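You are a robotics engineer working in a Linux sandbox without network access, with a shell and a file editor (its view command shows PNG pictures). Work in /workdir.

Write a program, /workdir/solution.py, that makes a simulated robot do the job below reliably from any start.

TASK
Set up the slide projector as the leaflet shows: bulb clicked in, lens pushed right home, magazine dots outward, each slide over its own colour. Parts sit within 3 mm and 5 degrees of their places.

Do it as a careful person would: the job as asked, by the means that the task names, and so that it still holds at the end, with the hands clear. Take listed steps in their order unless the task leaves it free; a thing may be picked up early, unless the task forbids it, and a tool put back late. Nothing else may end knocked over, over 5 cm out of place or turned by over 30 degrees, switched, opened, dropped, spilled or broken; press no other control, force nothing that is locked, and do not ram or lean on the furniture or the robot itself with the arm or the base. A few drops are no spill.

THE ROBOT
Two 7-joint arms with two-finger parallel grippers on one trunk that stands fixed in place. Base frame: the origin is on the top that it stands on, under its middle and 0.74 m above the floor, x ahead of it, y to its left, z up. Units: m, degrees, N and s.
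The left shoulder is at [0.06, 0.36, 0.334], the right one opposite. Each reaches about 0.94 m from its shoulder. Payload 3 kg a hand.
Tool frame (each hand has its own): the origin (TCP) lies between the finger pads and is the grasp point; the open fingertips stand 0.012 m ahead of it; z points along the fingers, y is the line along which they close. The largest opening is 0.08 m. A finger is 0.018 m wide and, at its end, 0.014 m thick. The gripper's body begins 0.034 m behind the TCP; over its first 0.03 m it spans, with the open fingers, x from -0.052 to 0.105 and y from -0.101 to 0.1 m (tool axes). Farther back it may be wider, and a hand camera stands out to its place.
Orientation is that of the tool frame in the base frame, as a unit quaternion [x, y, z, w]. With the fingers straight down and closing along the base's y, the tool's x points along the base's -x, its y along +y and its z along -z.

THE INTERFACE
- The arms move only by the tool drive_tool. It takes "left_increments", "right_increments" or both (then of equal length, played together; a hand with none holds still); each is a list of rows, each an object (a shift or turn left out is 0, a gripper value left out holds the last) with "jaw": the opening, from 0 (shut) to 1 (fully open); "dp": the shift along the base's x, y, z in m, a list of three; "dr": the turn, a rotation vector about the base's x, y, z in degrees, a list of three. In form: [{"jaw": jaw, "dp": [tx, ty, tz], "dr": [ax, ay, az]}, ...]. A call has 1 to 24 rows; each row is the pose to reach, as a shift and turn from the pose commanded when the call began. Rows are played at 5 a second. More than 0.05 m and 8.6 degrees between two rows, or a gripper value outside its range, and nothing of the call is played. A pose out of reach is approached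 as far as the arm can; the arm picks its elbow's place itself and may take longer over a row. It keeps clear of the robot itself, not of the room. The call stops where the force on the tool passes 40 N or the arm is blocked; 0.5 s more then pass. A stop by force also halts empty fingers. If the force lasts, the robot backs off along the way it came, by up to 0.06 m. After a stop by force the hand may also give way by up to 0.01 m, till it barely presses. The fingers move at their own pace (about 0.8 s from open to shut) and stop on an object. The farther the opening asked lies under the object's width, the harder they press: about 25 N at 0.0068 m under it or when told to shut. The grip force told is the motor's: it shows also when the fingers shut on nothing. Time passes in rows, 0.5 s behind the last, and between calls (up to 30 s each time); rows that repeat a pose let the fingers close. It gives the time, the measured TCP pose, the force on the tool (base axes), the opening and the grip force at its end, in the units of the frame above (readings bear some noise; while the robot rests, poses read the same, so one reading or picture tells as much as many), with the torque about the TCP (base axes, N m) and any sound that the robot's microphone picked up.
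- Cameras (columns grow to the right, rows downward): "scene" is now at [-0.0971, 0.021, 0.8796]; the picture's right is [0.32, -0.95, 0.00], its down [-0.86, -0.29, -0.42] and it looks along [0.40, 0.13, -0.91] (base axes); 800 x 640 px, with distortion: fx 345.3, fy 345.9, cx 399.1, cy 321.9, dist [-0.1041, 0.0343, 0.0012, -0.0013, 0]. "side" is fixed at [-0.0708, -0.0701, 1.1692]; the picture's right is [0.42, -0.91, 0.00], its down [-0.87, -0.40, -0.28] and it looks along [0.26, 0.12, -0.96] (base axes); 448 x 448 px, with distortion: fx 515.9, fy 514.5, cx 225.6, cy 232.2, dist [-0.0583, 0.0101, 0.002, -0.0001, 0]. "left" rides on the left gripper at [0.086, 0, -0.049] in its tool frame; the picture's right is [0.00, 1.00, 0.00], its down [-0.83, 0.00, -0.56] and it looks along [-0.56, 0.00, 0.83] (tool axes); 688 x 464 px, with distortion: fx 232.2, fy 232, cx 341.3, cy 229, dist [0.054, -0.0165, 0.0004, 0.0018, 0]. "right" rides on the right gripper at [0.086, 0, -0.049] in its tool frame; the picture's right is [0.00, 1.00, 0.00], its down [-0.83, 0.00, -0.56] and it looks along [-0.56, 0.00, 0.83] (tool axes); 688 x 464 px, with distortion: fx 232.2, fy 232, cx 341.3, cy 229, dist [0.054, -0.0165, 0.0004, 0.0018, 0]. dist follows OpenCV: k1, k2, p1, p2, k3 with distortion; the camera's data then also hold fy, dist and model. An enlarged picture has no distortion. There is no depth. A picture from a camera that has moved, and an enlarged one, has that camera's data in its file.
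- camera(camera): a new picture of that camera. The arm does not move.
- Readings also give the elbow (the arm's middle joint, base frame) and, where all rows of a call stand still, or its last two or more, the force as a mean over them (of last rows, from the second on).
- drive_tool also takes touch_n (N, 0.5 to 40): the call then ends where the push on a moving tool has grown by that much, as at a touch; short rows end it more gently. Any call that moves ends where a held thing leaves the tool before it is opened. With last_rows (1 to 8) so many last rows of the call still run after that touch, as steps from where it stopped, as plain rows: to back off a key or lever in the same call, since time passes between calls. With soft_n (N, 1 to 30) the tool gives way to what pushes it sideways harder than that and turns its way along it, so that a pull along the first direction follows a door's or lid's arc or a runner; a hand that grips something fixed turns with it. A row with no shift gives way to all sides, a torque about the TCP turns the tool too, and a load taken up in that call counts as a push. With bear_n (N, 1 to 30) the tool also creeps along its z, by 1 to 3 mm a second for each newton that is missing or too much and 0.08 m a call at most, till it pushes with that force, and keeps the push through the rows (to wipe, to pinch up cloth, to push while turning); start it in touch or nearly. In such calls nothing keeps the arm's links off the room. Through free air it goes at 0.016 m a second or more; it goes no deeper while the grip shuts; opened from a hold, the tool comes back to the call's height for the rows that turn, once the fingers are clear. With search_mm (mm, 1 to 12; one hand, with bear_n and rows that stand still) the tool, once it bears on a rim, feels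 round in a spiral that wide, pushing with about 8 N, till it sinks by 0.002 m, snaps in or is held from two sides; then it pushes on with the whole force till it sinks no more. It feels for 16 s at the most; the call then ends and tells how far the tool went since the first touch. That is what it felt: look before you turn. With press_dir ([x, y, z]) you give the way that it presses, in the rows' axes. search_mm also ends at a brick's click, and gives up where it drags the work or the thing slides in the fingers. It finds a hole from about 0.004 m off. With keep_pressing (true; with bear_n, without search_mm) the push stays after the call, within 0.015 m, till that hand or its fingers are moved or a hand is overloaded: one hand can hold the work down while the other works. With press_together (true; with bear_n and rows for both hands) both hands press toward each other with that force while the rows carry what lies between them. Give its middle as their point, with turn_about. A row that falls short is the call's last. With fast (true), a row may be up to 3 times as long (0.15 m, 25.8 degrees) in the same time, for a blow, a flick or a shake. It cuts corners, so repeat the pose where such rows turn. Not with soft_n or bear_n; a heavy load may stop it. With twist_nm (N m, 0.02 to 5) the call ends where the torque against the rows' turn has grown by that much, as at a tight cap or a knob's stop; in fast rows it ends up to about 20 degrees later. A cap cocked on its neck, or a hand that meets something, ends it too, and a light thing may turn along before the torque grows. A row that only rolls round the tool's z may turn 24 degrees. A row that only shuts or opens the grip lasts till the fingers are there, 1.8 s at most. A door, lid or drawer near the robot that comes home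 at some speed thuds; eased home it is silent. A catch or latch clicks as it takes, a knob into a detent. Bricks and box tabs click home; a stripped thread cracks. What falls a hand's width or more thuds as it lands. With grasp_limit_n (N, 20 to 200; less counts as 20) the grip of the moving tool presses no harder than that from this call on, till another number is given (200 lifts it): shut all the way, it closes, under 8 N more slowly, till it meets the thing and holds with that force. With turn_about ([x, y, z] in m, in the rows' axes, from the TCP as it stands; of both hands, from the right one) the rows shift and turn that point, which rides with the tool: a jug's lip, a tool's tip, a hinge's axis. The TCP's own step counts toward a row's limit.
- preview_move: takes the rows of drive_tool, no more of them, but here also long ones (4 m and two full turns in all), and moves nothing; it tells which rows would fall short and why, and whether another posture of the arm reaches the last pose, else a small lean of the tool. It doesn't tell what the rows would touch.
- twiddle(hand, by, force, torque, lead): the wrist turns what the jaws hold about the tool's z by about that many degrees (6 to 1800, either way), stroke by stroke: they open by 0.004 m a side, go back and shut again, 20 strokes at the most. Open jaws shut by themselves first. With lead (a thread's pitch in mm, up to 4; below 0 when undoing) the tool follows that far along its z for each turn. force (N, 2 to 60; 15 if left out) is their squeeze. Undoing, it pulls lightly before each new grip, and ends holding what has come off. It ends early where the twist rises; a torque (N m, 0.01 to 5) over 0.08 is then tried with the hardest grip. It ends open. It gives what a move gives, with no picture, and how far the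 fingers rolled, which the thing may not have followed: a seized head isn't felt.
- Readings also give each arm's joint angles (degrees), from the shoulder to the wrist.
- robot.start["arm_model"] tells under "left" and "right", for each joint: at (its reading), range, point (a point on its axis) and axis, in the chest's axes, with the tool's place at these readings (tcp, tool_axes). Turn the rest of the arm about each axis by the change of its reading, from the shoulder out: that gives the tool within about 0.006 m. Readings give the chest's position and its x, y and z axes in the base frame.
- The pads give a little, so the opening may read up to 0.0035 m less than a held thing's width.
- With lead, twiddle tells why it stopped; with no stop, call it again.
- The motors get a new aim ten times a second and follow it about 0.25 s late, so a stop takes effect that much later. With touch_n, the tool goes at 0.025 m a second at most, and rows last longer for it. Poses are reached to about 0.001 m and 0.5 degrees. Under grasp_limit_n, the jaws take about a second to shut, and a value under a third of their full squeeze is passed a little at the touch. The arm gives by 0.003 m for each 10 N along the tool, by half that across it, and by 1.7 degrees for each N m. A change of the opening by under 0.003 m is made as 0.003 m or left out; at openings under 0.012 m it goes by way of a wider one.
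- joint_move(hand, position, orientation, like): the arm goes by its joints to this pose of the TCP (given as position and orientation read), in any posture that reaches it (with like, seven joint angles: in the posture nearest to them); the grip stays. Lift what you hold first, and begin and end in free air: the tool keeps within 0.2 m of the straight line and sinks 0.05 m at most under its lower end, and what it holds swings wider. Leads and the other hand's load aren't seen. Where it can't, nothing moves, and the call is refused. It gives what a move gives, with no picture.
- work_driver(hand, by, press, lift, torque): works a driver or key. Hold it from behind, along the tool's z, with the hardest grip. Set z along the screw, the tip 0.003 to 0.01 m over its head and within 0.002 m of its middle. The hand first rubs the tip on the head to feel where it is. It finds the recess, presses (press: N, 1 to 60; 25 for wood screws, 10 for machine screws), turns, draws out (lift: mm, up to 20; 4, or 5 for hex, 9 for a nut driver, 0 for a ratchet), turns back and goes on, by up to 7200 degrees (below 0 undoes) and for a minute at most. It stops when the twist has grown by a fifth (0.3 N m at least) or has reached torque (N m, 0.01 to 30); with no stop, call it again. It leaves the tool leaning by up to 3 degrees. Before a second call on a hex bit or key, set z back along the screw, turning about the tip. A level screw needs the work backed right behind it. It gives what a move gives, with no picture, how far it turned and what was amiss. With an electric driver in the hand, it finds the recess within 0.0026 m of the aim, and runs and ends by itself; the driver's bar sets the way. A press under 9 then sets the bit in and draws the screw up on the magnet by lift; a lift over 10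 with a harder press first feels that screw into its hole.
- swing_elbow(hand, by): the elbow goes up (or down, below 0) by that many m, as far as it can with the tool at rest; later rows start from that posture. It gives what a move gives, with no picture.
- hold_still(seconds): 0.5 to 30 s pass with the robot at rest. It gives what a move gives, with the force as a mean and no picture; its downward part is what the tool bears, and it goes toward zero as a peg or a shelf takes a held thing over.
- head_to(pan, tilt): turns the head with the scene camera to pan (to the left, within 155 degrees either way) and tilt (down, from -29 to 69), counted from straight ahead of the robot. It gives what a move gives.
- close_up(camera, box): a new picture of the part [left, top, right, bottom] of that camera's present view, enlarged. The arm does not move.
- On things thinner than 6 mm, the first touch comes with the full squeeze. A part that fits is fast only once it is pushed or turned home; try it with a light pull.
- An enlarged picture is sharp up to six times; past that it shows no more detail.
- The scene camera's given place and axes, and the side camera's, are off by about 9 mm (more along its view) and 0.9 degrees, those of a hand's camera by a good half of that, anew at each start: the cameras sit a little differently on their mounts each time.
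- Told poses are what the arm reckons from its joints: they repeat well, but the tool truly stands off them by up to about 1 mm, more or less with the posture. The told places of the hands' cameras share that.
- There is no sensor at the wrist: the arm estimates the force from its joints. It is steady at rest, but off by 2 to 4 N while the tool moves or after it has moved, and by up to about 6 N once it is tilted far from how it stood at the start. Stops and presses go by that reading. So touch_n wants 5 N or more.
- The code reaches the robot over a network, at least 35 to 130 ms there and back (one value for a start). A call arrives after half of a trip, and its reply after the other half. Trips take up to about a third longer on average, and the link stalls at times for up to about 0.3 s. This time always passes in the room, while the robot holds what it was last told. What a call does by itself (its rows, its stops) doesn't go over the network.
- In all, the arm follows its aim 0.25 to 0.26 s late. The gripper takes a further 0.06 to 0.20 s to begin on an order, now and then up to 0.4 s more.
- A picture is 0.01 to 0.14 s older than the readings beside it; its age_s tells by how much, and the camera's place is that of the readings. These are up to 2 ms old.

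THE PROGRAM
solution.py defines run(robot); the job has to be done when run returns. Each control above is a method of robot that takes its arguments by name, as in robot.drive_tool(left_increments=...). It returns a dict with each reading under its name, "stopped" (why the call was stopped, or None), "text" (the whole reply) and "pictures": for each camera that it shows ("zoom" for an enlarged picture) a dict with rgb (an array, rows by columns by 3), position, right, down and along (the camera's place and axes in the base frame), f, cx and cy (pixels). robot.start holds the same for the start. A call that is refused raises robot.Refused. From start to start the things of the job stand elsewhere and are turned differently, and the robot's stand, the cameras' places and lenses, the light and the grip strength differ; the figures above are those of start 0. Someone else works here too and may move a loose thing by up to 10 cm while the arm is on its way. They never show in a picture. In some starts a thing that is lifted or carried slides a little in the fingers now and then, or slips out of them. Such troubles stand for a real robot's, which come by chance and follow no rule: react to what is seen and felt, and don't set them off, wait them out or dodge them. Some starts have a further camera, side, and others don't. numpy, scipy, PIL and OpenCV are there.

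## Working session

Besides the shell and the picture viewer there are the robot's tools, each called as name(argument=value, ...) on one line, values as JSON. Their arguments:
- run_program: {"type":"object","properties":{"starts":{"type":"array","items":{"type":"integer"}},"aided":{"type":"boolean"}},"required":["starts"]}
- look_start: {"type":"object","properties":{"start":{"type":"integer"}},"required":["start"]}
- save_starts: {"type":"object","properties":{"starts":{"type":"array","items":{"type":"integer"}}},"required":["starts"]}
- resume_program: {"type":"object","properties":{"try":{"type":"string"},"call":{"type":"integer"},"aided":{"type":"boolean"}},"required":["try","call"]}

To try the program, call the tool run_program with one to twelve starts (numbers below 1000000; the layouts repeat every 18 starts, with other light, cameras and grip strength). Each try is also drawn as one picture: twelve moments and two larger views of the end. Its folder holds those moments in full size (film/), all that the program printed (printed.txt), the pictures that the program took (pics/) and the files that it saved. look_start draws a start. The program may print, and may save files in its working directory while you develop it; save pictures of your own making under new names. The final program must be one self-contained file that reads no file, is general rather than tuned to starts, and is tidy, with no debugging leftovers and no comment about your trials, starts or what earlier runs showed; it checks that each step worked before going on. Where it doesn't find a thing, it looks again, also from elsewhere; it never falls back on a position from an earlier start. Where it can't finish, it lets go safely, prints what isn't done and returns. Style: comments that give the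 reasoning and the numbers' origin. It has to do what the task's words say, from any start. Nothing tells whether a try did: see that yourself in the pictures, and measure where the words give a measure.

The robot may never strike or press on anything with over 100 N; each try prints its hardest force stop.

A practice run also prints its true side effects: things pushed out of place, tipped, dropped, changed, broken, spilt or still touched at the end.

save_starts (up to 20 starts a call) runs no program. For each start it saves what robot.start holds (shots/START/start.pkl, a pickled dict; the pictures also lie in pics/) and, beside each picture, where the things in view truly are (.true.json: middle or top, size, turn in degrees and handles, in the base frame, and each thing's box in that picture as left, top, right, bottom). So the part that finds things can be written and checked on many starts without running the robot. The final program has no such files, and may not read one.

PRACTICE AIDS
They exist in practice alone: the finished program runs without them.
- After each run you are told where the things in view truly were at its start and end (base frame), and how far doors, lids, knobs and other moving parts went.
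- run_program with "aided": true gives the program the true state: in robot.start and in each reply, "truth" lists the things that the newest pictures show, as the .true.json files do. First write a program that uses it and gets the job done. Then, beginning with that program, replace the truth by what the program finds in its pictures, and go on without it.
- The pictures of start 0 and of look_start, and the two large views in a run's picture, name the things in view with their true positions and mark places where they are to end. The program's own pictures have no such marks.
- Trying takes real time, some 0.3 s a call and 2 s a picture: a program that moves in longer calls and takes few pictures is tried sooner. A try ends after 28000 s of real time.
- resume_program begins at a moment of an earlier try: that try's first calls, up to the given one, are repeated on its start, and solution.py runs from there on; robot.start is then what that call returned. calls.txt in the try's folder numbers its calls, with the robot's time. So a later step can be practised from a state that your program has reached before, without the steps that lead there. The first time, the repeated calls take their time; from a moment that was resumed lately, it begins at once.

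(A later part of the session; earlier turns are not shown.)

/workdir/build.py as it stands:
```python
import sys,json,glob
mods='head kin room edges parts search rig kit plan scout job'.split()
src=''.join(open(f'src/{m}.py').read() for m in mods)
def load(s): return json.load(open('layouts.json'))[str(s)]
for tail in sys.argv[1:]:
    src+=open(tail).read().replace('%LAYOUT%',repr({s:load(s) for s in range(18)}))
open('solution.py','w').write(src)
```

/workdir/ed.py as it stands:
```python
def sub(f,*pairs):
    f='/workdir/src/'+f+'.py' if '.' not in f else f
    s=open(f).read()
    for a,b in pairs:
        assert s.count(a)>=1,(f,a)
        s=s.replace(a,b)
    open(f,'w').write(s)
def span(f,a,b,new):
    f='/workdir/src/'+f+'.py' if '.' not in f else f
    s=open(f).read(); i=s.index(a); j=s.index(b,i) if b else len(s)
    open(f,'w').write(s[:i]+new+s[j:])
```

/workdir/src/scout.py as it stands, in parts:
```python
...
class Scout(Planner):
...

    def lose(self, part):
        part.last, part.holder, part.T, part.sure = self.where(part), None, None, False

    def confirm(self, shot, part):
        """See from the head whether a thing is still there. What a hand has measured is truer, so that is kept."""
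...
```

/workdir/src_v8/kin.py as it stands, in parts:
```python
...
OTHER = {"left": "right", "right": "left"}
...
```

```bash
cd /workdir && grep -n "DROP mag" runs/081_start818/log.txt; awk '/== install magazine/{f=1} f' runs/081_start818/log.txt | grep -v "climb0\|unlike" | cut -c1-175 | head -90
```

```text
65:  DROP magazine [392. -12. 108.]
96:  DROP magazine [349.  73. 121.]
== install magazine t 138 real 159
    f021_magazine refine found 0.69 share 1.00 moved [ 4.7 -1.8 -0. ] [ 0.2 -0.2  0.6] vs truth [-0.7 -0.4 -0.1]
   read_dots -> magazine None
    f026_magazine refine found 0.82 share 1.00 moved [ 0.4  0.  -0.1] [ 0.1 -0.1  0.3] vs truth [-0.3 -0.4 -0.2]
   read_dots -> magazine red white blue yellow green
   plan_pick -> magazine 4.12 right grip w58 c0.1 visit 0.8 [  22.   12.    9.  142.   -0.   36. -170.]
    f031_magazine refine found 0.87 share 1.00 moved [0.4 0.4 0.5] [ 0.  -0.   0.1] vs truth [0.1 0.  0.3]
   grasp -> width 57.9
    f036_magazine check_hold found 0.81 share 0.97 moved [-0.4 -0.1  0.2] [ 0.3  0.3 -0.1] vs truth [ 0.8 -0.1  0.1]
  put_in magazine visit 3.3 [  41.   17.   20.  130.   12.   32. -123.] t 176 real 198
  DROP magazine [392. -12. 108.]
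Setback: dropped on purpose.
  recover False t 180 real 200
  survey  t 182 real 201
   overview -> True
    f037_magazine climb5 w0.104 found 0.58 share 1.00 moved [ 1.8 -1.4 -0. ] [-0.1  0.1 -0.6] vs truth [-3.5  0.1 -0. ]
    f038_magazine climb12 w0.063 found 0.55 share 1.00 moved [  7.9  -1.9 -10.7] [-1.  -0.9 -0.5] vs truth [  2.6  -0.3 -10.7]
   survey -> leaflet [632 257  -2]; projector [287 183   0] d0; magazine [364 -35   0] d3; red slide [249 -95  29] d2; blue slide [ 265 -126   29] d3; yellow slide [215 -32  2
   tilts [('lamp house cover', 0, [238, 232, 98]), ('projection lens', 3, [367, 214, 83]), ('slide magazine', 0, [367, -35, 14])]
  inspect magazine t 188 real 232
    f039_magazine refine found 0.84 share 1.00 moved [4.1 0.  0.6] [ 0.3 -0.1  0.8] vs truth [0.7 0.1 0.6]
== install magazine t 206 real 243
    f044_magazine refine found 0.79 share 1.00 moved [ 0.1 -0.7 -0.6] [-0.2 -0.2  0.2] vs truth [ 0.8 -0.5 -0. ]
   read_dots -> magazine red white blue yellow green
   plan_pick -> magazine 5.65 right grip w58 c0.1 visit 1.4 [ 25.  17.  16. 135.   2.  37.  34.]
    f049_magazine refine found 0.80 share 1.00 moved [-0.2  0.5  0.5] [ 0.3  0.3 -0.2] vs truth [0.6 0.  0.5]
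   grasp -> width 57.9
    f054_magazine check_hold found 0.80 share 0.97 moved [-0.1 -0.1 -0.8] [ 0.   0.1 -0.3] vs truth [0.5 0.6 0.2]
  put_in magazine visit 3.2 [ 41.  17.  20. 130.  12.  32.  57.] t 237 real 271
  DROP magazine [349.  73. 121.]
Setback: dropped on purpose.
  recover False t 242 real 273
  survey  t 243 real 273
   overview -> True
    f055_magazine climb12 w0.043 found 0.59 share 0.81 moved [-24.3  93.5  10.4] [  -4.6   15.1 -161.9] vs truth [-32.   70.8  24.4]
   survey -> leaflet [632 257  -2]; projector [287 183   0] d0; magazine [290 111  39] d81; red slide [249 -95  29] d2; blue slide [ 265 -126   29] d3; yellow slide [215 -32  
   tilts [('lamp house cover', 0, [238, 232, 98]), ('projection lens', 3, [367, 214, 83]), ('slide magazine', 90, [322, 40, 29])]
  inspect magazine t 250 real 318
    f056_magazine refine found 0.41 share 0.63 moved [-9.2 -7.8  2.4] [ 5.3 -1.3 -1.3] vs truth [-41.1  63.   26.8]
    f057_magazine climb4 w0.446 found 0.45 share 0.63 moved [-4.4 -0.4  1.5] [-2.3 -2.5  0.1] vs truth [-45.5  62.6  28.4]
    f062_magazine climb12 w0.008 found 0.55 share 0.93 moved [-17.2 -45.5   5.9] [ -17.2   -0.4 -177.7] vs truth [ 14.4 -21.   49.9]
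    f063_magazine refine found 0.60 share 0.96 moved [ 0.1 -0.   0.5] [0.1 0.3 0. ] vs truth [ 14.6 -21.   50.4]
== install magazine t 270 real 361
    f068_magazine refine found 0.33 share 1.00 moved [ 0.1  3.  -6.8] [ 8.6 -5.7  1.3] vs truth [  5.3 -17.9  -0.1]
    f069_magazine climb4 w0.346 found 0.35 share 1.00 moved [-0.3  0.8 -2.3] [0.4 1.3 0.7] vs truth [  5.  -17.2  -2.4]
    f071_magazine climb12 w0.044 found 0.71 share 0.99 moved [-44.4  33.5  39.5] [-21.7 -85.1 -14.8] vs truth [-42.8  -1.   53.5]
    f072_magazine refine found 0.70 share 0.98 moved [-2.9  2.9 -4.2] [-0.9 -1.9 -0.6] vs truth [-45.7   1.9  49.3]
   read_dots -> magazine None
    f077_magazine refine found 0.09 share 0.92 moved [ 2.3  4.8 -1.2] [-0.1  0.4  0.1] vs truth [-43.4   6.7  48.1]
    f078_magazine climb12 w0.012 found 0.44 share 0.54 moved [-45.6 -45.7   0.3] [ -0.5  -8.4 179. ] vs truth [-24.4  19.2  14.3]
Setback: the magazine isn't where it was.
  recover False t 306 real 427
  survey  t 306 real 427
   overview -> True
    f079_magazine climb12 w0.047 found 0.67 share 0.87 moved [-26.9  93.1  12.6] [  -0.5   14.  -161.7] vs truth [-35.9  70.8  26.6]
   survey -> leaflet [632 257  -2]; projector [287 183   0] d0; magazine [286 111  42] d84; red slide [249 -95  29] d2; blue slide [ 265 -126   29] d3; yellow slide [215 -32  
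   tilts [('lamp house cover', 0, [238, 232, 98]), ('projection lens', 3, [367, 214, 83]), ('slide magazine', 90, [322, 40, 29])]
  inspect magazine t 323 real 463
    f080_magazine refine found 0.34 share 0.63 moved [-4.1 -6.6 -0.3] [ 3.8 -4.9 -0.5] vs truth [-40.   64.2  26.3]
    f081_magazine climb4 w0.349 found 0.35 share 0.63 moved [-1.7 -1.2  2.3] [ 0.9 -1.4  0.1] vs truth [-41.6  63.   28.5]
    f083_magazine climb12 w0.007 found 0.57 share 0.78 moved [ 23.4 -70.8  79. ] [-58.1  73.6 -73. ] vs truth [ 85.1 132.4  92. ]
    f084_magazine refine found 0.56 share 0.76 moved [ 0.3  2.6 -0.2] [-0.6  0.1 -0.1] vs truth [ 85.4 135.1  91.8]
== install magazine t 339 real 502
    f089_magazine refine found 0.27 share 0.64 moved [-0.2  4.6 -7.2] [3.  2.6 2. ] vs truth [ 88.1 135.8  40.9]
    f090_magazine climb12 w0.006 found 0.41 share 0.63 moved [ 61.2 -26.1  46.9] [ 80.9  10.  -17.3] vs truth [ 52.8 163.9  60.9]
Setback: the magazine isn't where it was.
  recover False t 362 real 535
  survey  t 362 real 535
   overview -> True
    f091_magazine climb12 w0.021 found 0.71 share 1.00 moved [ 3.7 10.4 -7.5] [ 0.8 -0.   0.4] vs truth [ -5.7 -12.4   6.5]
   survey -> leaflet [632 257  -2]; projector [287 183   0] d0; magazine [316  28  22] d15; red slide [249 -95  29] d2; blue slide [ 265 -126   29] d3; yellow slide [215 -32  
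   tilts [('lamp house cover', 0, [238, 232, 98]), ('projection lens', 3, [367, 214, 83]), ('slide magazine', 90, [322, 40, 29])]
  inspect magazine t 378 real 570
    f092_magazine refine found 0.88 share 1.00 moved [-3.1 -4.3  4. ] [-7.6  2.9  0.1] vs truth [ -8.8 -16.7  10.6]
== install magazine t 394 real 577
    f097_magazine refine found 0.92 share 1.00 moved [ -2.6 -11.4  -6.2] [-10.8   5.6  -0.3] vs truth [-11.4 -28.1   4.3]
   read_dots -> magazine None
   plan_pick -> magazine inf None None None
  clear_way magazine t 398 real 584
   plan_pick -> magazine inf None None None
  drag magazine t 398 real 584
    f102_magazine refine found 0.38 share 1.00 moved [ 0.3  0.8 -0.4] [-0.5  0.2  0. ] vs truth [-11.1 -27.3   4. ]
    f103_magazine climb4 w0.384 found 0.38 share 1.00 moved [ 0.9 -0.4  1.1] [-0.3  1.1 -0.4] vs truth [-10.2 -27.7   5. ]
    f106_magazine climb12 w0.014 found 0.74 share 1.00 moved [ -4.4 -12.7 -30.6] [-35.3 -82.6  -2. ] vs truth [ 4.9 12.3 13.4]
    f107_magazine refine found 0.75 share 1.00 moved [ 0.2 -0.1  0.1] [-0.1 -0.5  0.2] vs truth [ 5.1 12.2 13.4]
    f111_magazine climb2 w0.735 found 0.74 share 1.00 moved [ 0.   0.1 -0.2] [ 0.   0.1 -0.1] vs truth [ 5.1 12.3 13.8]
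   plan_pick -> magazine 19.2 right grip w28 c6.2 visit 1.3 [ 19.  16.  27. 135.  19.  39.  55.]
    f112_magazine refine found 0.86 share 1.00 moved [0.4 0.1 0.3] [-0.6 -0.6  0.2] vs truth [ 5.6 12.4 14.1]
    f117_magazine climb2 w0.826 found 0.83 share 1.00 moved [-0.1  0.3 -0.1] [-0.  -0.2  0. ] vs truth [ 5.5 12.6 13.9]
   grasp -> width 27.8
```

```bash
cd /workdir && cat dropper.py mkdrop.sh mkres.py; grep -n "DROP\|TRULY" runs/081_start811/log.txt; grep -n "self.lose" src/*.py
```

```text
# ================================================================ development: drops things on purpose
DROPS = %DROPS%
ONLY = %ONLY%
RNG = np.random.default_rng()
_swing = Rig.swing
def swing(self, hand, goal):
    job = JOB[0]; load = job.load(hand)
    if load and DROPS.get(load[0].name, 0) > 0 and RNG.random() < 0.7:
        start = self.angles(hand)
        P = link_frames(hand, start + (goal - start) * np.linspace(0, 1, 200)[:, None])[:, 7]
        keep = [0]
        for i in range(1, 200):
            d, a = apart(P[keep[-1]], P[i])
            if d > 0.04 or a > 7: keep.append(i)
        ok = [k for k in range(2, len(keep) - 1) if (P[keep[k]][:2, 3] > job.area[0] + [0.15, 0.1]).all() and (P[keep[k]][:2, 3] < job.area[1] - [0.2, 0.1]).all()]
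        if ok:
            k = ok[RNG.integers(len(ok))]
            DROPS[load[0].name] -= 1
            first = max(k - 3, 0)
            if first: _swing(self, hand, start + (goal - start) * keep[first] / 199)
            rows = self.rows(P[keep[first]], P[keep[first + 1:k + 3]])
            for r in rows[k - first - 1:]: r['jaw'] = min(self.width(hand) / 0.08 + 0.25, 1)
            print('  DROP', load[0].name, (P[keep[k]][:3, 3] * 1000).round())
            self.do('drive_tool', **{hand + '_increments': rows})
            self.jaws(hand, 0)
            job.note(load[0], job.where(load[0]), hand)
            raise Setback('dropped on purpose')
    _swing(self, hand, goal)
Rig.swing = swing
_todo = Job.todo
Job.todo = lambda self: [p for p in _todo(self) if not ONLY or p.name in ONLY]
_surv = Job.survey
def surv(self):
    try: _surv(self)
    finally: print('   tilts', [(t['name'], round(t['tilt']), [round(c * 1000) for c in t['centre']]) for t in self.rig.read.get('truth', []) if NAMES.get(t['name'], t['name']) in DROPS and 'tilt' in t])
Job.survey = surv
#!/bin/bash
# usage: mkdrop.sh "{'cover':2}" "['cover']"
sed "s/%DROPS%/$1/; s/%ONLY%/$2/" dropper.py > /tmp/dropper_now.py && python3 build.py devtail.py /tmp/dropper_now.py
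# usage: mkres.py runs/046_start246 [state] ["['condenser']"]
import sys,glob,base64,zlib,os,pickle
d=sys.argv[1]; f=sorted(glob.glob(d+'/s*.pkl'))[-1] if len(sys.argv)<3 or sys.argv[2]=='-' else d+'/'+sys.argv[2]
only=sys.argv[3] if len(sys.argv)>3 else '[]'
st=pickle.load(open(f,'rb')); t=st['read']['time']
calls=[l.split() for l in open(d+'/calls.txt') if l[0].isdigit()]
n=max(int(c[0]) for c in calls if float(c[1])<=t+0.051)
print(f,'time',t,'call',n)
open('/tmp/res_now.py','w').write('''
import base64, zlib
STATE = %r
def run(robot):
    d = pickle.loads(zlib.decompress(base64.b64decode(STATE)))
    start = dict(robot.hold_still(seconds=0.5)); start['pictures'] = {c: robot.camera(camera=c)['pictures'][c] for c in ('left', 'right', 'scene')}
    robot.start = start
    rig = Rig(robot); rig.mount, rig.head, rig.head_aligned = d['mount'], d['head'], True
    J = Job(rig)
    for n, q in d['parts'].items():
        p = J.kit[n]
        for k in 'T level sure fast last decoys seat'.split(): setattr(p, k, q[k])
        p.holder = J.kit.get(q['holder'], q['holder'])
        if q['grip']: p.grip = Grip(*q['grip'])
        if p.holder is None and not p.level: p.sure = False
    J.walls, J.bare, J.area, J.table = d['walls'], d['bare'], d['area'], d['table']; J.racks = {J.kit[n]: b for n, b in d['racks'].items()}
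    only = %s
    if only: J.todo = lambda: [p for p in Job.todo(J) if p.name in only]
    J.run()
''' % (base64.b64encode(zlib.compress(open(f,'rb').read())).decode(), only))
os.system('python3 build.py devtail.py /tmp/res_now.py')
33:  DROP lens [ 363. -150.  141.]
52:  DROP lens [ 349. -150.  161.]
70:  DROP lens [ 348. -184.  113.]
117:  DROP magazine [ 440. -378.   88.]
148:  DROP magazine [ 349. -114.  207.]
149:      ! TRULY MOVED lens [ 2. -4.  0.] between 389.4 391.0 drive_tool
150:      ! TRULY MOVED lens cradle [ 37. -39.   0.] between 389.4 391.0 drive_tool
src/job.py:148:            self.lose(part)
src/job.py:418:                    self.lose(part)
src/scout.py:393:            self.lose(part)
```

```bash
cd /workdir && python3 - <<'E'
from ed import *
sub('scout',('''    def lose(self, part):
''','''    def lose(self, part):
        if part.holder in OTHER:  # what falls may knock the lens loose, by less than the head can see
            self.kit["lens"].sure = self.kit["lens"].fast = False
'''))
E
sed -n 145,153p runs/081_start811/log.txt | cut -c1-120; ls runs/081_start811/s*.pkl; python3 mkres.py runs/081_start811 - "['lens','magazine']"
```

```text
   grasp -> width 58.0
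    f069_magazine check_hold found 0.77 share 0.97 moved [ 0.  -0.1  0.3] [0.1 0.  0.2] vs truth [-0.3 -0.2 -0.2]
  put_in magazine visit 7.7 [ 55.  -8.   5. 165. -13.  19. -34.] t 386 real 484
  DROP magazine [ 349. -114.  207.]
      ! TRULY MOVED lens [ 2. -4.  0.] between 389.4 391.0 drive_tool
      ! TRULY MOVED lens cradle [ 37. -39.   0.] between 389.4 391.0 drive_tool
      > drive_tool 391.0 heard: thud
Setback: dropped on purpose.
  recover False t 393 real 487
runs/081_start811/s012.pkl
runs/081_start811/s018.pkl
runs/081_start811/s024.pkl
runs/081_start811/s051.pkl
runs/081_start811/s069.pkl
runs/081_start811/s069.pkl time 392.8 call 235
```

resume_program(try="081_start811", call=235, aided=true)

```text
start 811: the program ran to its end; ended at 613 s after 151 calls; force stops 0; side effects: projector cradle was pushed out of place; picture: runs/082_start811/film.png
truly, at the start (base frame, m): slide projector middle [0.288, 0.007, 0.059], turned -74.0 degrees; condenser lens middle [0.256, 0.244, 0.03], turned -93.0 degrees; heat filter middle [0.254, 0.2, 0.03], turned -93.0 degrees; lamp house cover middle [0.367, 0.328, 0.048], turned -89.0 degrees; projection lens middle [0.356, -0.192, 0.023], turned 94.0 degrees; slide magazine middle [0.385, -0.448, 0.014], turned 116.0 degrees; red slide middle [0.262, -0.344, 0.029], turned -71.0 degrees; white slide middle [0.226, -0.242, 0.029], turned -71.0 degrees; blue slide middle [0.274, -0.378, 0.029], turned -71.0 degrees; yellow slide middle [0.238, -0.276, 0.029], turned -71.0 degrees; green slide middle [0.25, -0.31, 0.029], turned -71.0 degrees; projector bulb middle [0.176, 0.28, 0.014], turned 34.0 degrees; leaflet middle [0.588, -0.028, 0.133], turned -88.0 degrees; lens cradle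 middle [0.425, -0.225, 0.008], turned -90.0 degrees
truly, at the end (base frame, m): slide projector middle [0.288, 0.007, 0.059], turned -74.0 degrees; condenser lens middle [0.256, 0.244, 0.03], turned -93.0 degrees; heat filter middle [0.254, 0.2, 0.03], turned -93.0 degrees; lamp house cover middle [0.313, 0.071, 0.098], turned -74.0 degrees; projection lens middle [0.349, -0.054, 0.083], turned -74.0 degrees; slide magazine middle [0.236, -0.009, 0.064], turned -74.0 degrees; red slide middle [0.262, -0.344, 0.029], turned -71.0 degrees; white slide middle [0.226, -0.242, 0.029], turned -71.0 degrees; blue slide middle [0.274, -0.378, 0.029], turned -71.0 degrees; yellow slide middle [0.238, -0.276, 0.029], turned -71.0 degrees; green slide middle [0.25, -0.31, 0.029], turned -71.0 degrees; projector bulb middle [0.176, 0.28, 0.014], turned 34.0 degrees
The projector is set up.
```

```bash
cd /workdir && grep -v "climb0\|unlike" runs/082_start811/log.txt | cut -c1-160 | head -50; python3 mkres.py runs/081_start817 s028.pkl "['lens']"
```

```text
  recover False t 394 real 140
  survey  t 394 real 140
   overview -> True
    f001_magazine climb12 w0.068 found 0.87 share 1.00 moved [ 0.5  0.7 32.5] [167.1 -47.1   1.9] vs truth [ 1.9  0.8 26.5]
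   survey -> leaflet [591 -30   1]; projector [289   8   0] d1; magazine [ 436 -196   32] d27; red slide [ 262 -344   29] d0; blue slide [ 274 -379   29] d1; ye
  inspect magazine t 400 real 153
    f002_magazine refine found 0.81 share 1.00 moved [-1.2  1.2  2.4] [-0.2  1.3  0.2] vs truth [ 0.7  2.  28.8]
== install lens t 416 real 160
  inspect lens t 416 real 160
    f007_lens refine found 0.60 share 0.65 moved [ 1.  -6.5  0.1] [-0.  -0.   1.1] vs truth [-0.8 -0.8  0.9]
    f008_lens climb4 w0.607 found 0.61 share 0.65 moved [0.1 0.  0.4] [-0.   0.2 -0.2] vs truth [-0.7 -0.8  1.3]
   plan_pick -> lens 2.82 left grip w46 c0.1 visit 0.9 [ 57.  21.   0. 115.  -5.  59. -12.]
    f009_lens refine found 0.57 share 0.66 moved [ 0.8  0.3 -0.3] [ 0.1  0.  -0.1] vs truth [-0.  -0.5  0.6]
    f010_lens climb4 w0.585 found 0.58 share 0.66 moved [-0.  -0.1 -0.1] [0.1 0.1 0.2] vs truth [-0.1 -0.6  0.5]
   grasp -> width 45.0
    f011_lens check_hold found 0.63 share 0.99 moved [ 0.  -0.   1.3] [-0.   2.8  0.3] vs truth [0.1 0.4 0.2]
  put_in lens visit 1.2 [ 45.  27.  11. 110.   3.  59. -22.] t 448 real 179
    f012_lens check_hold found 0.72 share 0.98 moved [-0.  -0.1  0. ] [0.  0.  0.3] vs truth [-0.1  0.3 -0.1]
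    f013_projector check_home found 0.65 share 0.34 moved [-0.5 -0.5  0.2] [-0.   0.   0.2] vs truth [0.2 0.1 0.1]
    f014_lens check_hold found 0.66 share 0.98 moved [-0.1 -0.1 -0. ] [ 0.  -0.2  0.3] vs truth [ 0.1 -0.2 -0.4]
    f015_projector check_home found 0.66 share 0.40 moved [ 0.1 -0.1 -0. ] [ 0.  -0.  -0.1] vs truth [0.2 0.  0. ]
      > drive_tool 464.0 stopped in row 8 (left hand): TOUCH
   push_home -> True off [-0.1  0.2  0.2] force [1.2, -1.1, -1.0]
    f016_projector check_home found 0.70 share 0.32 moved [-0.1  0.2  0.4] [ 0.  0. -0.] vs truth [0.1 0.2 0.4]
    f017_lens put_in found 0.58 share 0.51 moved [ 0.2 -1.1 -0.3] [1.3 0.4 0.1] vs truth [-0.   0.2  1. ]
== install magazine t 468 real 197
    f018_magazine refine found 0.89 share 1.00 moved [-0.5 -0.4 -1.1] [ 1.1 -0.4 -0. ] vs truth [ 0.2  1.6 27.7]
    f023_magazine climb2 w0.429 found 0.43 share 1.00 moved [ 2.5 -0.5 -0. ] [0.1 0.2 2.5] vs truth [ 2.6  1.2 22. ]
   read_dots -> magazine None
    f024_magazine refine found 0.80 share 1.00 moved [ 0.7 -0.2 -0.2] [-0.1 -0.   0. ] vs truth [ 0.9  1.4 27.5]
    f029_magazine climb2 w0.388 found 0.39 share 1.00 moved [-2.1 -1.1 -0.1] [-0.  -0.2 -1.7] vs truth [-1.3  0.3 21.9]
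   read_dots -> magazine red white blue yellow green
   plan_pick -> magazine 28.3 left grip w58 c6.2 visit 2.1 [ 56.  48.   7.  80. -18.  64. -37.]
    f030_magazine refine found 0.83 share 1.00 moved [0.1 0.  0.5] [ 0.4 -0.2 -0.1] vs truth [ 1.   1.4 28. ]
    f035_leaflet refine found 0.90 share 0.17 moved [-0.9 -0.1 -1.2] [ 0.  -0.  -0.1] vs truth [ 1.9 -2.  -0.5]
   grasp -> width 58.3
    f036_magazine check_hold found 0.86 share 0.92 moved [-0.5 -0.1 -0.2] [ 0.2 -0.1  0.4] vs truth [ 0.5  1.3 27.9]
  hand_over magazine grip w58 c3.4 visit 6.5 [114. -58. -74. 151.  25.  13. -69.] visit 3.6 [ 78. -38. -56. 155.  58.  42. -97.] t 511 real 220
    f037_magazine check_hold found 0.89 share 0.92 moved [-0.5 -0.  -0.1] [ 0.2 -0.4  0.1] vs truth [ 0.2 13.9 14.5]
    f038_magazine hand_over found 0.78 share 1.00 moved [ 0.  -0.4  0.4] [-0.9 -0.3  0.1] vs truth [ 0.1 13.8 14.5]
   grasp -> width 58.3
    f039_magazine check_hold found 0.79 share 0.65 moved [ 0.  -0.2 -0.5] [ 0.1 -0.1 -0.1] vs truth [ 0.3 13.6 14.6]
  set_down magazine t 535 real 242
      > drive_tool 552.7 stopped in row 9 (right hand): TOUCH
    f040_magazine refine found 0.78 share 1.00 moved [0.4 0.6 0.8] [0.4 0.3 0.1] vs truth [-0.6  0.6  0.8]
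   plan_pick -> magazine 4.92 left grip w58 c0.1 visit 0.8 [  8.   9.   4. 146.  -1.  35.   3.]
    f045_magazine refine found 0.78 share 1.00 moved [-0.4 -0.2 -0.6] [-0.1 -0.1 -0.1] vs truth [-1.   0.4  0.3]
   grasp -> width 58.0
    f050_magazine check_hold found 0.82 share 0.97 moved [-0.3 -0.1 -0.2] [-0.1 -0.2  0.1] vs truth [0.1 0.3 0.3]
  put_in magazine visit 3.8 [ 46.   6.  21. 142. -15.  43.   6.] t 584 real 272
runs/081_start817/s028.pkl time 229.9 call 135
```

resume_program(try="081_start817", call=135, aided=true)

```text
start 817: the program ran to its end; ended at 345 s after 77 calls; force stops 0; side effects: none; picture: runs/083_start817/film.png
truly, at the start (base frame, m): slide projector middle [0.233, 0.094, 0.059], turned -25.0 degrees; condenser lens middle [0.298, 0.364, 0.03], turned -112.0 degrees; heat filter middle [0.281, 0.323, 0.03], turned -112.0 degrees; lamp house cover middle [0.445, 0.424, 0.048], turned -27.0 degrees; projection lens middle [0.328, -0.139, 0.03], turned -113.0 degrees; slide magazine middle [0.326, -0.308, 0.014], turned -147.0 degrees; red slide middle [0.177, -0.232, 0.029], turned -77.0 degrees; white slide middle [0.152, -0.126, 0.029], turned -77.0 degrees; blue slide middle [0.185, -0.267, 0.029], turned -77.0 degrees; yellow slide middle [0.161, -0.161, 0.029], turned -77.0 degrees; green slide middle [0.169, -0.197, 0.029], turned -77.0 degrees; projector bulb middle [0.035, 0.508, 0.014], turned -17.0 degrees; leaflet middle [0.531, 0.091, 0.133], turned -96.0 degrees; glass rack middle [0.29, 0.344, 0.01], turned -112.0 degrees
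truly, at the end (base frame, m): slide projector middle [0.233, 0.094, 0.059], turned -25.0 degrees; condenser lens middle [0.298, 0.364, 0.03], turned -112.0 degrees; heat filter middle [0.281, 0.323, 0.03], turned -112.0 degrees; lamp house cover middle [0.201, 0.155, 0.098], turned -24.0 degrees; projection lens middle [0.319, 0.1, 0.083], turned -25.0 degrees; slide magazine middle [0.326, -0.308, 0.014], turned -147.0 degrees; red slide middle [0.177, -0.232, 0.029], turned -77.0 degrees; white slide middle [0.152, -0.126, 0.029], turned -77.0 degrees; blue slide middle [0.185, -0.267, 0.029], turned -77.0 degrees; yellow slide middle [0.161, -0.161, 0.029], turned -77.0 degrees; green slide middle [0.169, -0.197, 0.029], turned -77.0 degrees; projector bulb middle [0.035, 0.508, 0.014], turned -17.0 degrees
The projector is set up.
```

```bash
cd /workdir && grep -v "climb0\|unlike" runs/083_start817/log.txt | cut -c1-150 | head -24; python3 build.py && python3 -m py_compile solution.py && awk 'length>130' solution.py | wc -l && grep -c "truth\|pickle\|open(" solution.py; wc -l solution.py; rm -rf src_v9; cp -r src src_v9; cp solution.py cand_v9.py; tail -5 solution.py
```

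```text
  recover False t 231 real 84
  survey  t 231 real 84
   overview -> True
    f001_lens climb12 w0.109 found 0.55 share 0.94 moved [ 51.1   1.6 -78. ] [ -0.1 -18.5   6. ] vs truth [ 1.4 -0.3 -4. ]
    f002_lens climb12 w0.008 found 0.37 share 1.00 moved [ 125.6 -821.7   -3.9] [ -3.6  -6.4 -66.2] vs truth [-9.5 -2.1 -9.9]
   survey -> leaflet [533  88   0]; projector [233  93   0] d1; magazine [ 326 -308    0] d1; lens [422 -26  38] d4; red slide [ 177 -232   29] d0; bl
  inspect lens t 237 real 100
    f003_lens refine found 0.69 share 1.00 moved [-1.9  0.8  4.4] [ 0.1 -1.8  0.3] vs truth [-0.6  0.5  0.4]
== install lens t 258 real 106
   plan_pick -> lens 16.4 right grip w36 c4.0 visit 1.4 [ 50.  12.  -2. 137. -27.  33.  68.]
    f004_lens refine found 0.73 share 1.00 moved [-0.7 -0.8  0.3] [-0.1  0.6 -0. ] vs truth [-1.3 -0.4  0.7]
   grasp -> width 35.4
    f005_lens check_hold found 0.68 share 0.84 moved [ 0.5 -0.1 -0.1] [-0.  -1.1  0.2] vs truth [-0.6 -0.5  0.2]
  set_down lens t 272 real 114
      > drive_tool 286.8 stopped in row 8 (right hand): TOUCH
    f006_lens refine found 0.72 share 1.00 moved [ 7.7 -2.9  0.3] [-0.2  0.1  2. ] vs truth [-0.3  0.1  0.3]
   plan_pick -> lens 2.58 right grip w46 c0.0 visit 1.0 [-14.  14.  -2. 138.   2.  40. -87.]
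    f007_lens refine found 0.69 share 1.00 moved [-0.4 -0.9  0.2] [ 0.2 -0.1  0.4] vs truth [-0.8 -0.7  0.5]
   grasp -> width 44.9
    f008_lens check_hold found 0.75 share 1.00 moved [-0.2 -0.2  0.5] [ 0.2 -0.  -0.1] vs truth [-0.3 -0.3  0.6]
  put_in lens visit 1.4 [  42.   14.   11.  138.    0.   16. -103.] t 308 real 135
    f009_lens check_hold found 0.71 share 1.00 moved [-0.3 -0.1  1. ] [ 0.1  1.5 -0.2] vs truth [ 1.2 -0.1  0.3]
    f010_projector check_home found 0.53 share 0.41 moved [ 0.5 -0.6  0. ] [-0.  -0.   0.2] vs truth [ 0.3 -1.3  0. ]
    f011_lens check_hold found 0.71 share 1.00 moved [ 0.  -0.2 -0. ] [ 0.2 -0.1 -0.2] vs truth [ 1.  -0.7  0.6]
0
0
2803 solution.py
        print(f"Not done: {left}." if left else "The projector is set up.")


def run(robot):
    Job(Rig(robot)).run()
```

run_program(starts=[900,901,902,903,904,905,906,907,908])

```text
start 900: the program ran to its end; ended at 737 s after 486 calls; force stops 0; side effects: none; picture: runs/084_start900/film.png
truly, at the start (base frame, m): slide projector middle [0.215, 0.152, 0.059], turned -6.0 degrees; condenser lens middle [0.21, 0.4, 0.03], turned -82.0 degrees; heat filter middle [0.216, 0.356, 0.03], turned -82.0 degrees; lamp house cover middle [0.343, 0.424, 0.048], turned -12.0 degrees; projection lens middle [0.347, -0.053, 0.028], turned -145.0 degrees; slide magazine middle [0.382, -0.212, 0.014], turned 105.0 degrees; red slide middle [0.189, -0.155, 0.029], turned -62.0 degrees; white slide middle [0.138, -0.06, 0.029], turned -62.0 degrees; blue slide middle [0.206, -0.187, 0.029], turned -62.0 degrees; yellow slide middle [0.155, -0.092, 0.029], turned -62.0 degrees; green slide middle [0.172, -0.124, 0.029], turned -62.0 degrees; projector bulb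 middle [0.315, 0.535, 0.014], turned 85.0 degrees; lamp block middle [0.21, 0.495, 0.01], turned -90.0 degrees; glass rack middle [0.213, 0.378, 0.01], turned -82.0 degrees
truly, at the end (base frame, m): slide projector middle [0.301, 0.152, 0.059], turned -6.0 degrees; condenser lens middle [0.251, 0.201, 0.084], turned -6.0 degrees; heat filter middle [0.288, 0.197, 0.084], turned -6.0 degrees; lamp house cover middle [0.251, 0.199, 0.098], turned -6.0 degrees; projection lens middle [0.38, 0.186, 0.083], turned -6.0 degrees; slide magazine middle [0.295, 0.098, 0.064], turned -6.0 degrees; red slide middle [0.251, 0.102, 0.079], turned -6.0 degrees; white slide middle [0.273, 0.099, 0.079], turned -6.0 degrees; blue slide middle [0.295, 0.098, 0.079], turned -6.0 degrees; yellow slide middle [0.317, 0.095, 0.079], turned -6.0 degrees; green slide middle [0.339, 0.093, 0.079], turned -6.0 degrees; projector bulb middle [0.213, 0.204, 0.088], turned -55.0 degrees; lamp block middle [0.21, 0.495, 0.01], turned -90.0 degrees
Setback: the projector isn't where it was.
The projector is set up.

start 901: the program ran to its end; ended at 721 s after 473 calls; force stops 0; side effects: none; picture: runs/084_start901/film.png
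truly, at the start (base frame, m): slide projector middle [0.288, 0.007, 0.059], turned -74.0 degrees; condenser lens middle [0.256, 0.244, 0.03], turned -93.0 degrees; heat filter middle [0.254, 0.2, 0.03], turned -93.0 degrees; lamp house cover middle [0.367, 0.328, 0.048], turned -89.0 degrees; projection lens middle [0.356, -0.192, 0.023], turned 94.0 degrees; slide magazine middle [0.385, -0.448, 0.014], turned 116.0 degrees; red slide middle [0.262, -0.344, 0.029], turned -71.0 degrees; white slide middle [0.226, -0.242, 0.029], turned -71.0 degrees; blue slide middle [0.274, -0.378, 0.029], turned -71.0 degrees; yellow slide middle [0.238, -0.276, 0.029], turned -71.0 degrees; green slide middle [0.25, -0.31, 0.029], turned -71.0 degrees; projector bulb middle [0.176, 0.28, 0.014], turned 34.0 degrees; leaflet middle [0.588, -0.028, 0.133], turned -88.0 degrees; lens cradle middle [0.425, -0.225, 0.008], turned -90.0 degrees; glass rack middle [0.255, 0.222, 0.01], turned -93.0 degrees; slide rack middle [0.25, -0.31, 0.009], turned -71.0 degrees
truly, at the end (base frame, m): slide projector middle [0.288, 0.007, 0.059], turned -74.0 degrees; condenser lens middle [0.314, 0.071, 0.084], turned -74.0 degrees; heat filter middle [0.324, 0.035, 0.084], turned -74.0 degrees; lamp house cover middle [0.314, 0.07, 0.098], turned -74.0 degrees; projection lens middle [0.349, -0.054, 0.083], turned -74.0 degrees; slide magazine middle [0.236, -0.009, 0.064], turned -74.0 degrees; red slide middle [0.224, 0.033, 0.079], turned -74.0 degrees; white slide middle [0.23, 0.012, 0.079], turned -74.0 degrees; blue slide middle [0.235, -0.009, 0.079], turned -73.0 degrees; yellow slide middle [0.242, -0.03, 0.079], turned -74.0 degrees; green slide middle [0.248, -0.052, 0.079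], turned -74.0 degrees; projector bulb middle [0.303, 0.108, 0.088], turned 80.0 degrees
Setback: the left arm would come too near the robot.
The projector is set up.

start 902: the program ran to its end; ended at 644 s after 452 calls; force stops 0; side effects: none; picture: runs/084_start902/film.png
truly, at the start (base frame, m): slide projector middle [0.271, 0.219, 0.059], turned -100.0 degrees; condenser lens middle [0.188, 0.45, 0.03], turned -85.0 degrees; heat filter middle [0.193, 0.406, 0.03], turned -85.0 degrees; lamp house cover middle [0.405, 0.547, 0.048], turned 1.0 degrees; projection lens middle [0.458, 0.084, 0.023], turned 111.0 degrees; slide magazine middle [0.506, -0.188, 0.014], turned 43.0 degrees; red slide middle [0.167, -0.084, 0.029], turned -103.0 degrees; white slide middle [0.192, 0.021, 0.029], turned -103.0 degrees; blue slide middle [0.159, -0.119, 0.029], turned -103.0 degrees; yellow slide middle [0.184, -0.014, 0.029], turned -103.0 degrees; green slide middle [0.175, -0.049, 0.029], turned -103.0 degrees; projector bulb middle [0.107, 0.464, 0.014], turned -14.0 degrees; leaflet middle [0.648, 0.183, 0.133], turned -90.0 degrees; lens cradle middle [0.425, -0.025, 0.008], turned -90.0 degrees; lamp block middle [0.26, 0.545, 0.01], turned -90.0 degrees; glass rack middle [0.191, 0.428, 0.01], turned -85.0 degrees
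truly, at the end (base frame, m): slide projector middle [0.271, 0.219, 0.059], turned -100.0 degrees; condenser lens middle [0.323, 0.265, 0.084], turned -100.0 degrees; heat filter middle [0.315, 0.229, 0.084], turned -100.0 degrees; lamp house cover middle [0.322, 0.266, 0.098], turned -100.0 degrees; projection lens middle [0.299, 0.138, 0.083], turned -101.0 degrees; slide magazine middle [0.218, 0.23, 0.064], turned -100.0 degrees; red slide middle [0.225, 0.273, 0.079], turned -100.0 degrees; white slide middle [0.223, 0.251, 0.079], turned -100.0 degrees; blue slide middle [0.218, 0.229, 0.079], turned -101.0 degrees; yellow slide middle [0.214, 0.207, 0.079], turned -100.0 degrees; green slide middle [0.21, 0.186, 0.079], turned -100.0 degrees; projector bulb middle [0.329, 0.303, 0.088], turned 38.0 degrees; lamp block middle [0.26, 0.545, 0.01], turned -90.0 degrees; glass rack middle [0.191, 0.428, 0.01], turned -85.0 degrees
The projector is set up.

start 903: the program ran to its end; ended at 690 s after 463 calls; force stops 0; side effects: none; picture: runs/084_start903/film.png
truly, at the start (base frame, m): slide projector middle [0.331, 0.11, 0.059], turned -107.0 degrees; condenser lens middle [0.188, 0.349, 0.03], turned -57.0 degrees; heat filter middle [0.211, 0.312, 0.03], turned -57.0 degrees; lamp house cover middle [0.44, 0.365, 0.048], turned 116.0 degrees; projection lens middle [0.363, -0.119, 0.028], turned 176.0 degrees; slide magazine middle [0.466, -0.329, 0.014], turned 71.0 degrees; red slide middle [0.209, -0.178, 0.029], turned -120.0 degrees; white slide middle [0.263, -0.084, 0.029], turned -120.0 degrees; blue slide middle [0.191, -0.209, 0.029], turned -120.0 degrees; yellow slide middle [0.245, -0.115, 0.029], turned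 -120.0 degrees; green slide middle [0.227, -0.147, 0.029], turned -120.0 degrees; projector bulb middle [0.336, 0.467, 0.014], turned -13.0 degrees; lamp block middle [0.271, 0.46, 0.01], turned -121.0 degrees; leaflet middle [0.641, 0.078, 0.133], turned -94.0 degrees; glass rack middle [0.2, 0.33, 0.01], turned -57.0 degrees
truly, at the end (base frame, m): slide projector middle [0.331, 0.11, 0.059], turned -107.0 degrees; condenser lens middle [0.387, 0.149, 0.084], turned -107.0 degrees; heat filter middle [0.377, 0.115, 0.084], turned -107.0 degrees; lamp house cover middle [0.388, 0.151, 0.098], turned 73.0 degrees; projection lens middle [0.349, 0.026, 0.083], turned -107.0 degrees; slide magazine middle [0.28, 0.126, 0.064], turned -107.0 degrees; red slide middle [0.293, 0.168, 0.079], turned -107.0 degrees; white slide middle [0.287, 0.147, 0.079], turned -107.0 degrees; blue slide middle [0.28, 0.127, 0.079], turned -107.0 degrees; yellow slide middle [0.273, 0.105, 0.079], turned -106.0 degrees; green slide middle [0.269, 0.084, 0.079], turned -107.0 degrees; projector bulb middle [0.399, 0.187, 0.088], turned 34.0 degrees; lamp block middle [0.271, 0.46, 0.01], turned -121.0 degrees
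The projector is set up.

start 904: the program ran to its end; ended at 809 s after 517 calls; force stops 0; side effects: none; picture: runs/084_start904/film.png
truly, at the start (base frame, m): slide projector middle [0.2, 0.019, 0.059], turned 10.0 degrees; condenser lens middle [0.218, 0.247, 0.03], turned -104.0 degrees; heat filter middle [0.207, 0.204, 0.03], turned -104.0 degrees; lamp house cover middle [0.321, 0.271, 0.048], turned -89.0 degrees; projection lens middle [0.333, -0.193, 0.03], turned -79.0 degrees; slide magazine middle [0.459, -0.253, 0.014], turned -12.0 degrees; red slide middle [0.241, -0.255, 0.029], turned -73.0 degrees; white slide middle [0.209, -0.152, 0.029], turned -73.0 degrees; blue slide middle [0.251, -0.289, 0.029], turned -73.0 degrees; yellow slide middle [0.22, -0.186, 0.029], turned -73.0 degrees; green slide middle [0.23, -0.22, 0.029], turned -73.0 degrees; projector bulb middle [0.331, 0.445, 0.014], turned 127.0 degrees; leaflet middle [0.519, 0.062, 0.133], turned -90.0 degrees; lens cradle middle [0.334, -0.197, 0.008], turned -79.0 degrees; slide rack middle [0.23, -0.22, 0.009], turned -73.0 degrees
truly, at the end (base frame, m): slide projector middle [0.2, 0.019, 0.059], turned 10.0 degrees; condenser lens middle [0.14, 0.051, 0.084], turned 10.0 degrees; heat filter middle [0.175, 0.058, 0.084], turned 10.0 degrees; lamp house cover middle [0.138, 0.051, 0.098], turned -170.0 degrees; projection lens middle [0.267, 0.073, 0.083], turned 10.0 degrees; slide magazine middle [0.21, -0.035, 0.064], turned 10.0 degrees; red slide middle [0.167, -0.042, 0.079], turned 10.0 degrees; white slide middle [0.188, -0.039, 0.079], turned 10.0 degrees; blue slide middle [0.209, -0.035, 0.079], turned 10.0 degrees; yellow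 slide middle [0.231, -0.031, 0.079], turned 10.0 degrees; green slide middle [0.253, -0.027, 0.079], turned 10.0 degrees; projector bulb middle [0.101, 0.044, 0.088], turned 33.0 degrees
Setback: the left arm would come too near the robot.
The projector is set up.

start 905: the program ran to its end; ended at 35 s after 31 calls; force stops 0; side effects: none; picture: runs/084_start905/film.png
truly, at the start (base frame, m): slide projector middle [0.253, -0.03, 0.059], turned 4.0 degrees; condenser lens middle [0.205, 0.253, 0.03], turned -115.0 degrees; heat filter middle [0.186, 0.213, 0.03], turned -115.0 degrees; lamp house cover middle [0.393, 0.203, 0.048], turned -77.0 degrees; projection lens middle [0.518, -0.281, 0.023], turned 64.0 degrees; slide magazine middle [0.409, -0.422, 0.014], turned -63.0 degrees; red slide middle [0.268, -0.293, 0.029], turned -93.0 degrees; white slide middle [0.272, -0.186, 0.029], turned -93.0 degrees; blue slide middle [0.266, -0.329, 0.029], turned -93.0 degrees; yellow slide middle [0.271, -0.222, 0.029], turned -93.0 degrees; green slide middle [0.269, -0.257, 0.029], turned -93.0 degrees; projector bulb middle [0.39, 0.379, 0.014], turned 172.0 degrees; leaflet middle [0.627, 0.027, 0.133], turned -95.0 degrees; lens cradle middle [0.425, -0.225, 0.008], turned -90.0 degrees; slide rack middle [0.269, -0.257, 0.009], turned -93.0 degrees
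truly, at the end (base frame, m): slide projector middle [0.253, -0.03, 0.059], turned 4.0 degrees; condenser lens middle [0.205, 0.253, 0.03], turned -115.0 degrees; heat filter middle [0.186, 0.213, 0.03], turned -115.0 degrees; lamp house cover middle [0.393, 0.203, 0.048], turned -77.0 degrees; projection lens middle [0.518, -0.281, 0.023], turned 64.0 degrees; slide magazine middle [0.409, -0.422, 0.014], turned -63.0 degrees; red slide middle [0.268, -0.293, 0.029], turned -93.0 degrees; white slide middle [0.272, -0.186, 0.029], turned -93.0 degrees; blue slide middle [0.266, -0.329, 0.029], turned -93.0 degrees; yellow slide middle [0.271, -0.222, 0.029], turned -93.0 degrees; green slide middle [0.269, -0.257, 0.029], turned -93.0 degrees; projector bulb middle [0.39, 0.379, 0.014], turned 172.0 degrees
Setback: the left camera doesn't make out the fingers.
Setback: the left camera doesn't make out the fingers.
Setback: the left camera doesn't make out the fingers.
Setback: the left camera doesn't make out the fingers.
Setback: the left camera doesn't make out the fingers.
Setback: the left camera doesn't make out the fingers.
Setback: the left camera doesn't make out the fingers.
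Setback: the left camera doesn't make out the fingers.
Setback: the left camera doesn't make out the fingers.
Setback: the left camera doesn't make out the fingers.
Setback: the left camera doesn't make out the fingers.
Setback: the left camera doesn't make out the fingers.
Not done: bulb, condenser, heat filter, cover, lens, magazine, red slide, white slide, blue slide, yellow slide, green slide.

start 906: the program ran to its end; ended at 899 s after 597 calls; force stops 0; side effects: none; picture: runs/084_start906/film.png
truly, at the start (base frame, m): slide projector middle [0.309, -0.217, 0.059], turned -93.0 degrees; condenser lens middle [0.18, 0.016, 0.03], turned -108.0 degrees; heat filter middle [0.167, -0.026, 0.03], turned -108.0 degrees; lamp house cover middle [0.373, 0.08, 0.048], turned 81.0 degrees; projection lens middle [0.5, -0.444, 0.023], turned 91.0 degrees; slide magazine middle [0.448, -0.571, 0.014], turned 59.0 degrees; red slide middle [0.271, -0.519, 0.029], turned -85.0 degrees; white slide middle [0.261, -0.412, 0.029], turned -85.0 degrees; blue slide middle [0.274, -0.555, 0.029], turned -85.0 degrees; yellow slide middle [0.265, -0.448, 0.029], turned -85.0 degrees; green slide middle [0.268, -0.484, 0.029], turned -85.0 degrees; projector bulb middle [0.111, 0.185, 0.014], turned -165.0 degrees; leaflet middle [0.611, -0.173, 0.133], turned -88.0 degrees; lens cradle middle [0.425, -0.425, 0.008], turned -90.0 degrees; slide rack middle [0.268, -0.484, 0.009], turned -85.0 degrees
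truly, at the end (base frame, m): slide projector middle [0.309, -0.217, 0.059], turned -93.0 degrees; condenser lens middle [0.354, -0.165, 0.084], turned -93.0 degrees; heat filter middle [0.352, -0.201, 0.084], turned -93.0 degrees; lamp house cover middle [0.353, -0.165, 0.098], turned 87.0 degrees; projection lens middle [0.348, -0.294, 0.083], turned -92.0 degrees; slide magazine middle [0.255, -0.215, 0.064], turned -93.0 degrees; red slide middle [0.258, -0.171, 0.079], turned -93.0 degrees; white slide middle [0.257, -0.193, 0.079], turned -92.0 degrees; blue slide middle [0.256, -0.215, 0.079], turned -93.0 degrees; yellow slide middle [0.254, -0.236, 0.079], turned -93.0 degrees; green slide middle [0.254, -0.258, 0.079], turned -93.0 degrees; projector bulb middle [0.355, -0.126, 0.088], turned 53.0 degrees; slide rack middle [0.268, -0.484, 0.009], turned -85.0 degrees; lens cradle middle [0.425, -0.425, 0.008], turned -90.0 degrees
The projector is set up.

start 907: the program ran to its end; ended at 713 s after 474 calls; force stops 0; side effects: none; picture: runs/084_start907/film.png
truly, at the start (base frame, m): slide projector middle [0.233, 0.094, 0.059], turned -25.0 degrees; condenser lens middle [0.298, 0.364, 0.03], turned -112.0 degrees; heat filter middle [0.281, 0.323, 0.03], turned -112.0 degrees; lamp house cover middle [0.445, 0.424, 0.048], turned -27.0 degrees; projection lens middle [0.328, -0.139, 0.03], turned -113.0 degrees; slide magazine middle [0.326, -0.307, 0.014], turned -147.0 degrees; red slide middle [0.177, -0.232, 0.029], turned -77.0 degrees; white slide middle [0.153, -0.126, 0.029], turned -77.0 degrees; blue slide middle [0.185, -0.267, 0.029], turned -77.0 degrees; yellow slide middle [0.161, -0.161, 0.029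], turned -77.0 degrees; green slide middle [0.169, -0.196, 0.029], turned -77.0 degrees; projector bulb middle [0.035, 0.508, 0.014], turned -17.0 degrees; leaflet middle [0.531, 0.091, 0.133], turned -96.0 degrees; glass rack middle [0.289, 0.344, 0.01], turned -112.0 degrees; lens cradle middle [0.327, -0.143, 0.008], turned -113.0 degrees
truly, at the end (base frame, m): slide projector middle [0.233, 0.094, 0.059], turned -25.0 degrees; condenser lens middle [0.202, 0.155, 0.084], turned -25.0 degrees; heat filter middle [0.235, 0.139, 0.084], turned -25.0 degrees; lamp house cover middle [0.2, 0.155, 0.098], turned -25.0 degrees; projection lens middle [0.319, 0.1, 0.083], turned -25.0 degrees; slide magazine middle [0.21, 0.044, 0.064], turned -25.0 degrees; red slide middle [0.17, 0.063, 0.079], turned 155.0 degrees; white slide middle [0.191, 0.054, 0.079], turned -25.0 degrees; blue slide middle [0.21, 0.044, 0.079], turned -25.0 degrees; yellow slide middle [0.23, 0.035, 0.079], turned -25.0 degrees; green slide middle [0.25, 0.026, 0.079], turned -25.0 degrees; projector bulb middle [0.166, 0.171, 0.088], turned -67.0 degrees
Setback: the fingers missed the bulb.
Setback: the left arm would come too near the robot.
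The projector is set up.

start 908: the program ran to its end; ended at 594 s after 406 calls; force stops 0; side effects: none; picture: runs/084_start908/film.png
truly, at the start (base frame, m): slide projector middle [0.287, 0.183, 0.059], turned -8.0 degrees; condenser lens middle [0.257, 0.405, 0.03], turned -57.0 degrees; heat filter middle [0.281, 0.368, 0.03], turned -57.0 degrees; lamp house cover middle [0.412, 0.446, 0.048], turned -62.0 degrees; projection lens middle [0.463, -0.007, 0.03], turned -93.0 degrees; slide magazine middle [0.387, -0.141, 0.014], turned 21.0 degrees; red slide middle [0.25, -0.096, 0.029], turned -62.0 degrees; white slide middle [0.199, -0.001, 0.029], turned -62.0 degrees; blue slide middle [0.267, -0.128, 0.029], turned -62.0 degrees; yellow slide middle [0.216, -0.032, 0.029], turned -62.0 degrees; green slide middle [0.233, -0.064, 0.029], turned -62.0 degrees; projector bulb middle [0.136, 0.537, 0.014], turned 153.0 degrees; leaflet middle [0.631, 0.257, 0.133], turned -92.0 degrees; lens cradle middle [0.463, -0.011, 0.008], turned -93.0 degrees; lamp block middle [0.26, 0.545, 0.01], turned -90.0 degrees; glass rack middle [0.269, 0.387, 0.01], turned -57.0 degrees
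truly, at the end (base frame, m): slide projector middle [0.287, 0.183, 0.059], turned -8.0 degrees; condenser lens middle [0.239, 0.233, 0.084], turned -8.0 degrees; heat filter middle [0.275, 0.227, 0.084], turned -8.0 degrees; lamp house cover middle [0.238, 0.232, 0.098], turned -8.0 degrees; projection lens middle [0.367, 0.214, 0.083], turned -8.0 degrees; slide magazine middle [0.279, 0.129, 0.064], turned -8.0 degrees; red slide middle [0.236, 0.135, 0.079], turned -8.0 degrees; white slide middle [0.258, 0.132, 0.079], turned -8.0 degrees; blue slide middle [0.279, 0.13, 0.079], turned -8.0 degrees; yellow slide middle [0.302, 0.127, 0.079], turned -8.0 degrees; green slide middle [0.323, 0.123, 0.079], turned -8.0 degrees; projector bulb middle [0.201, 0.237, 0.088], turned -43.0 degrees; lamp block middle [0.26, 0.545, 0.01], turned -90.0 degrees; glass rack middle [0.269, 0.387, 0.01], turned -57.0 degrees
The projector is set up.
```

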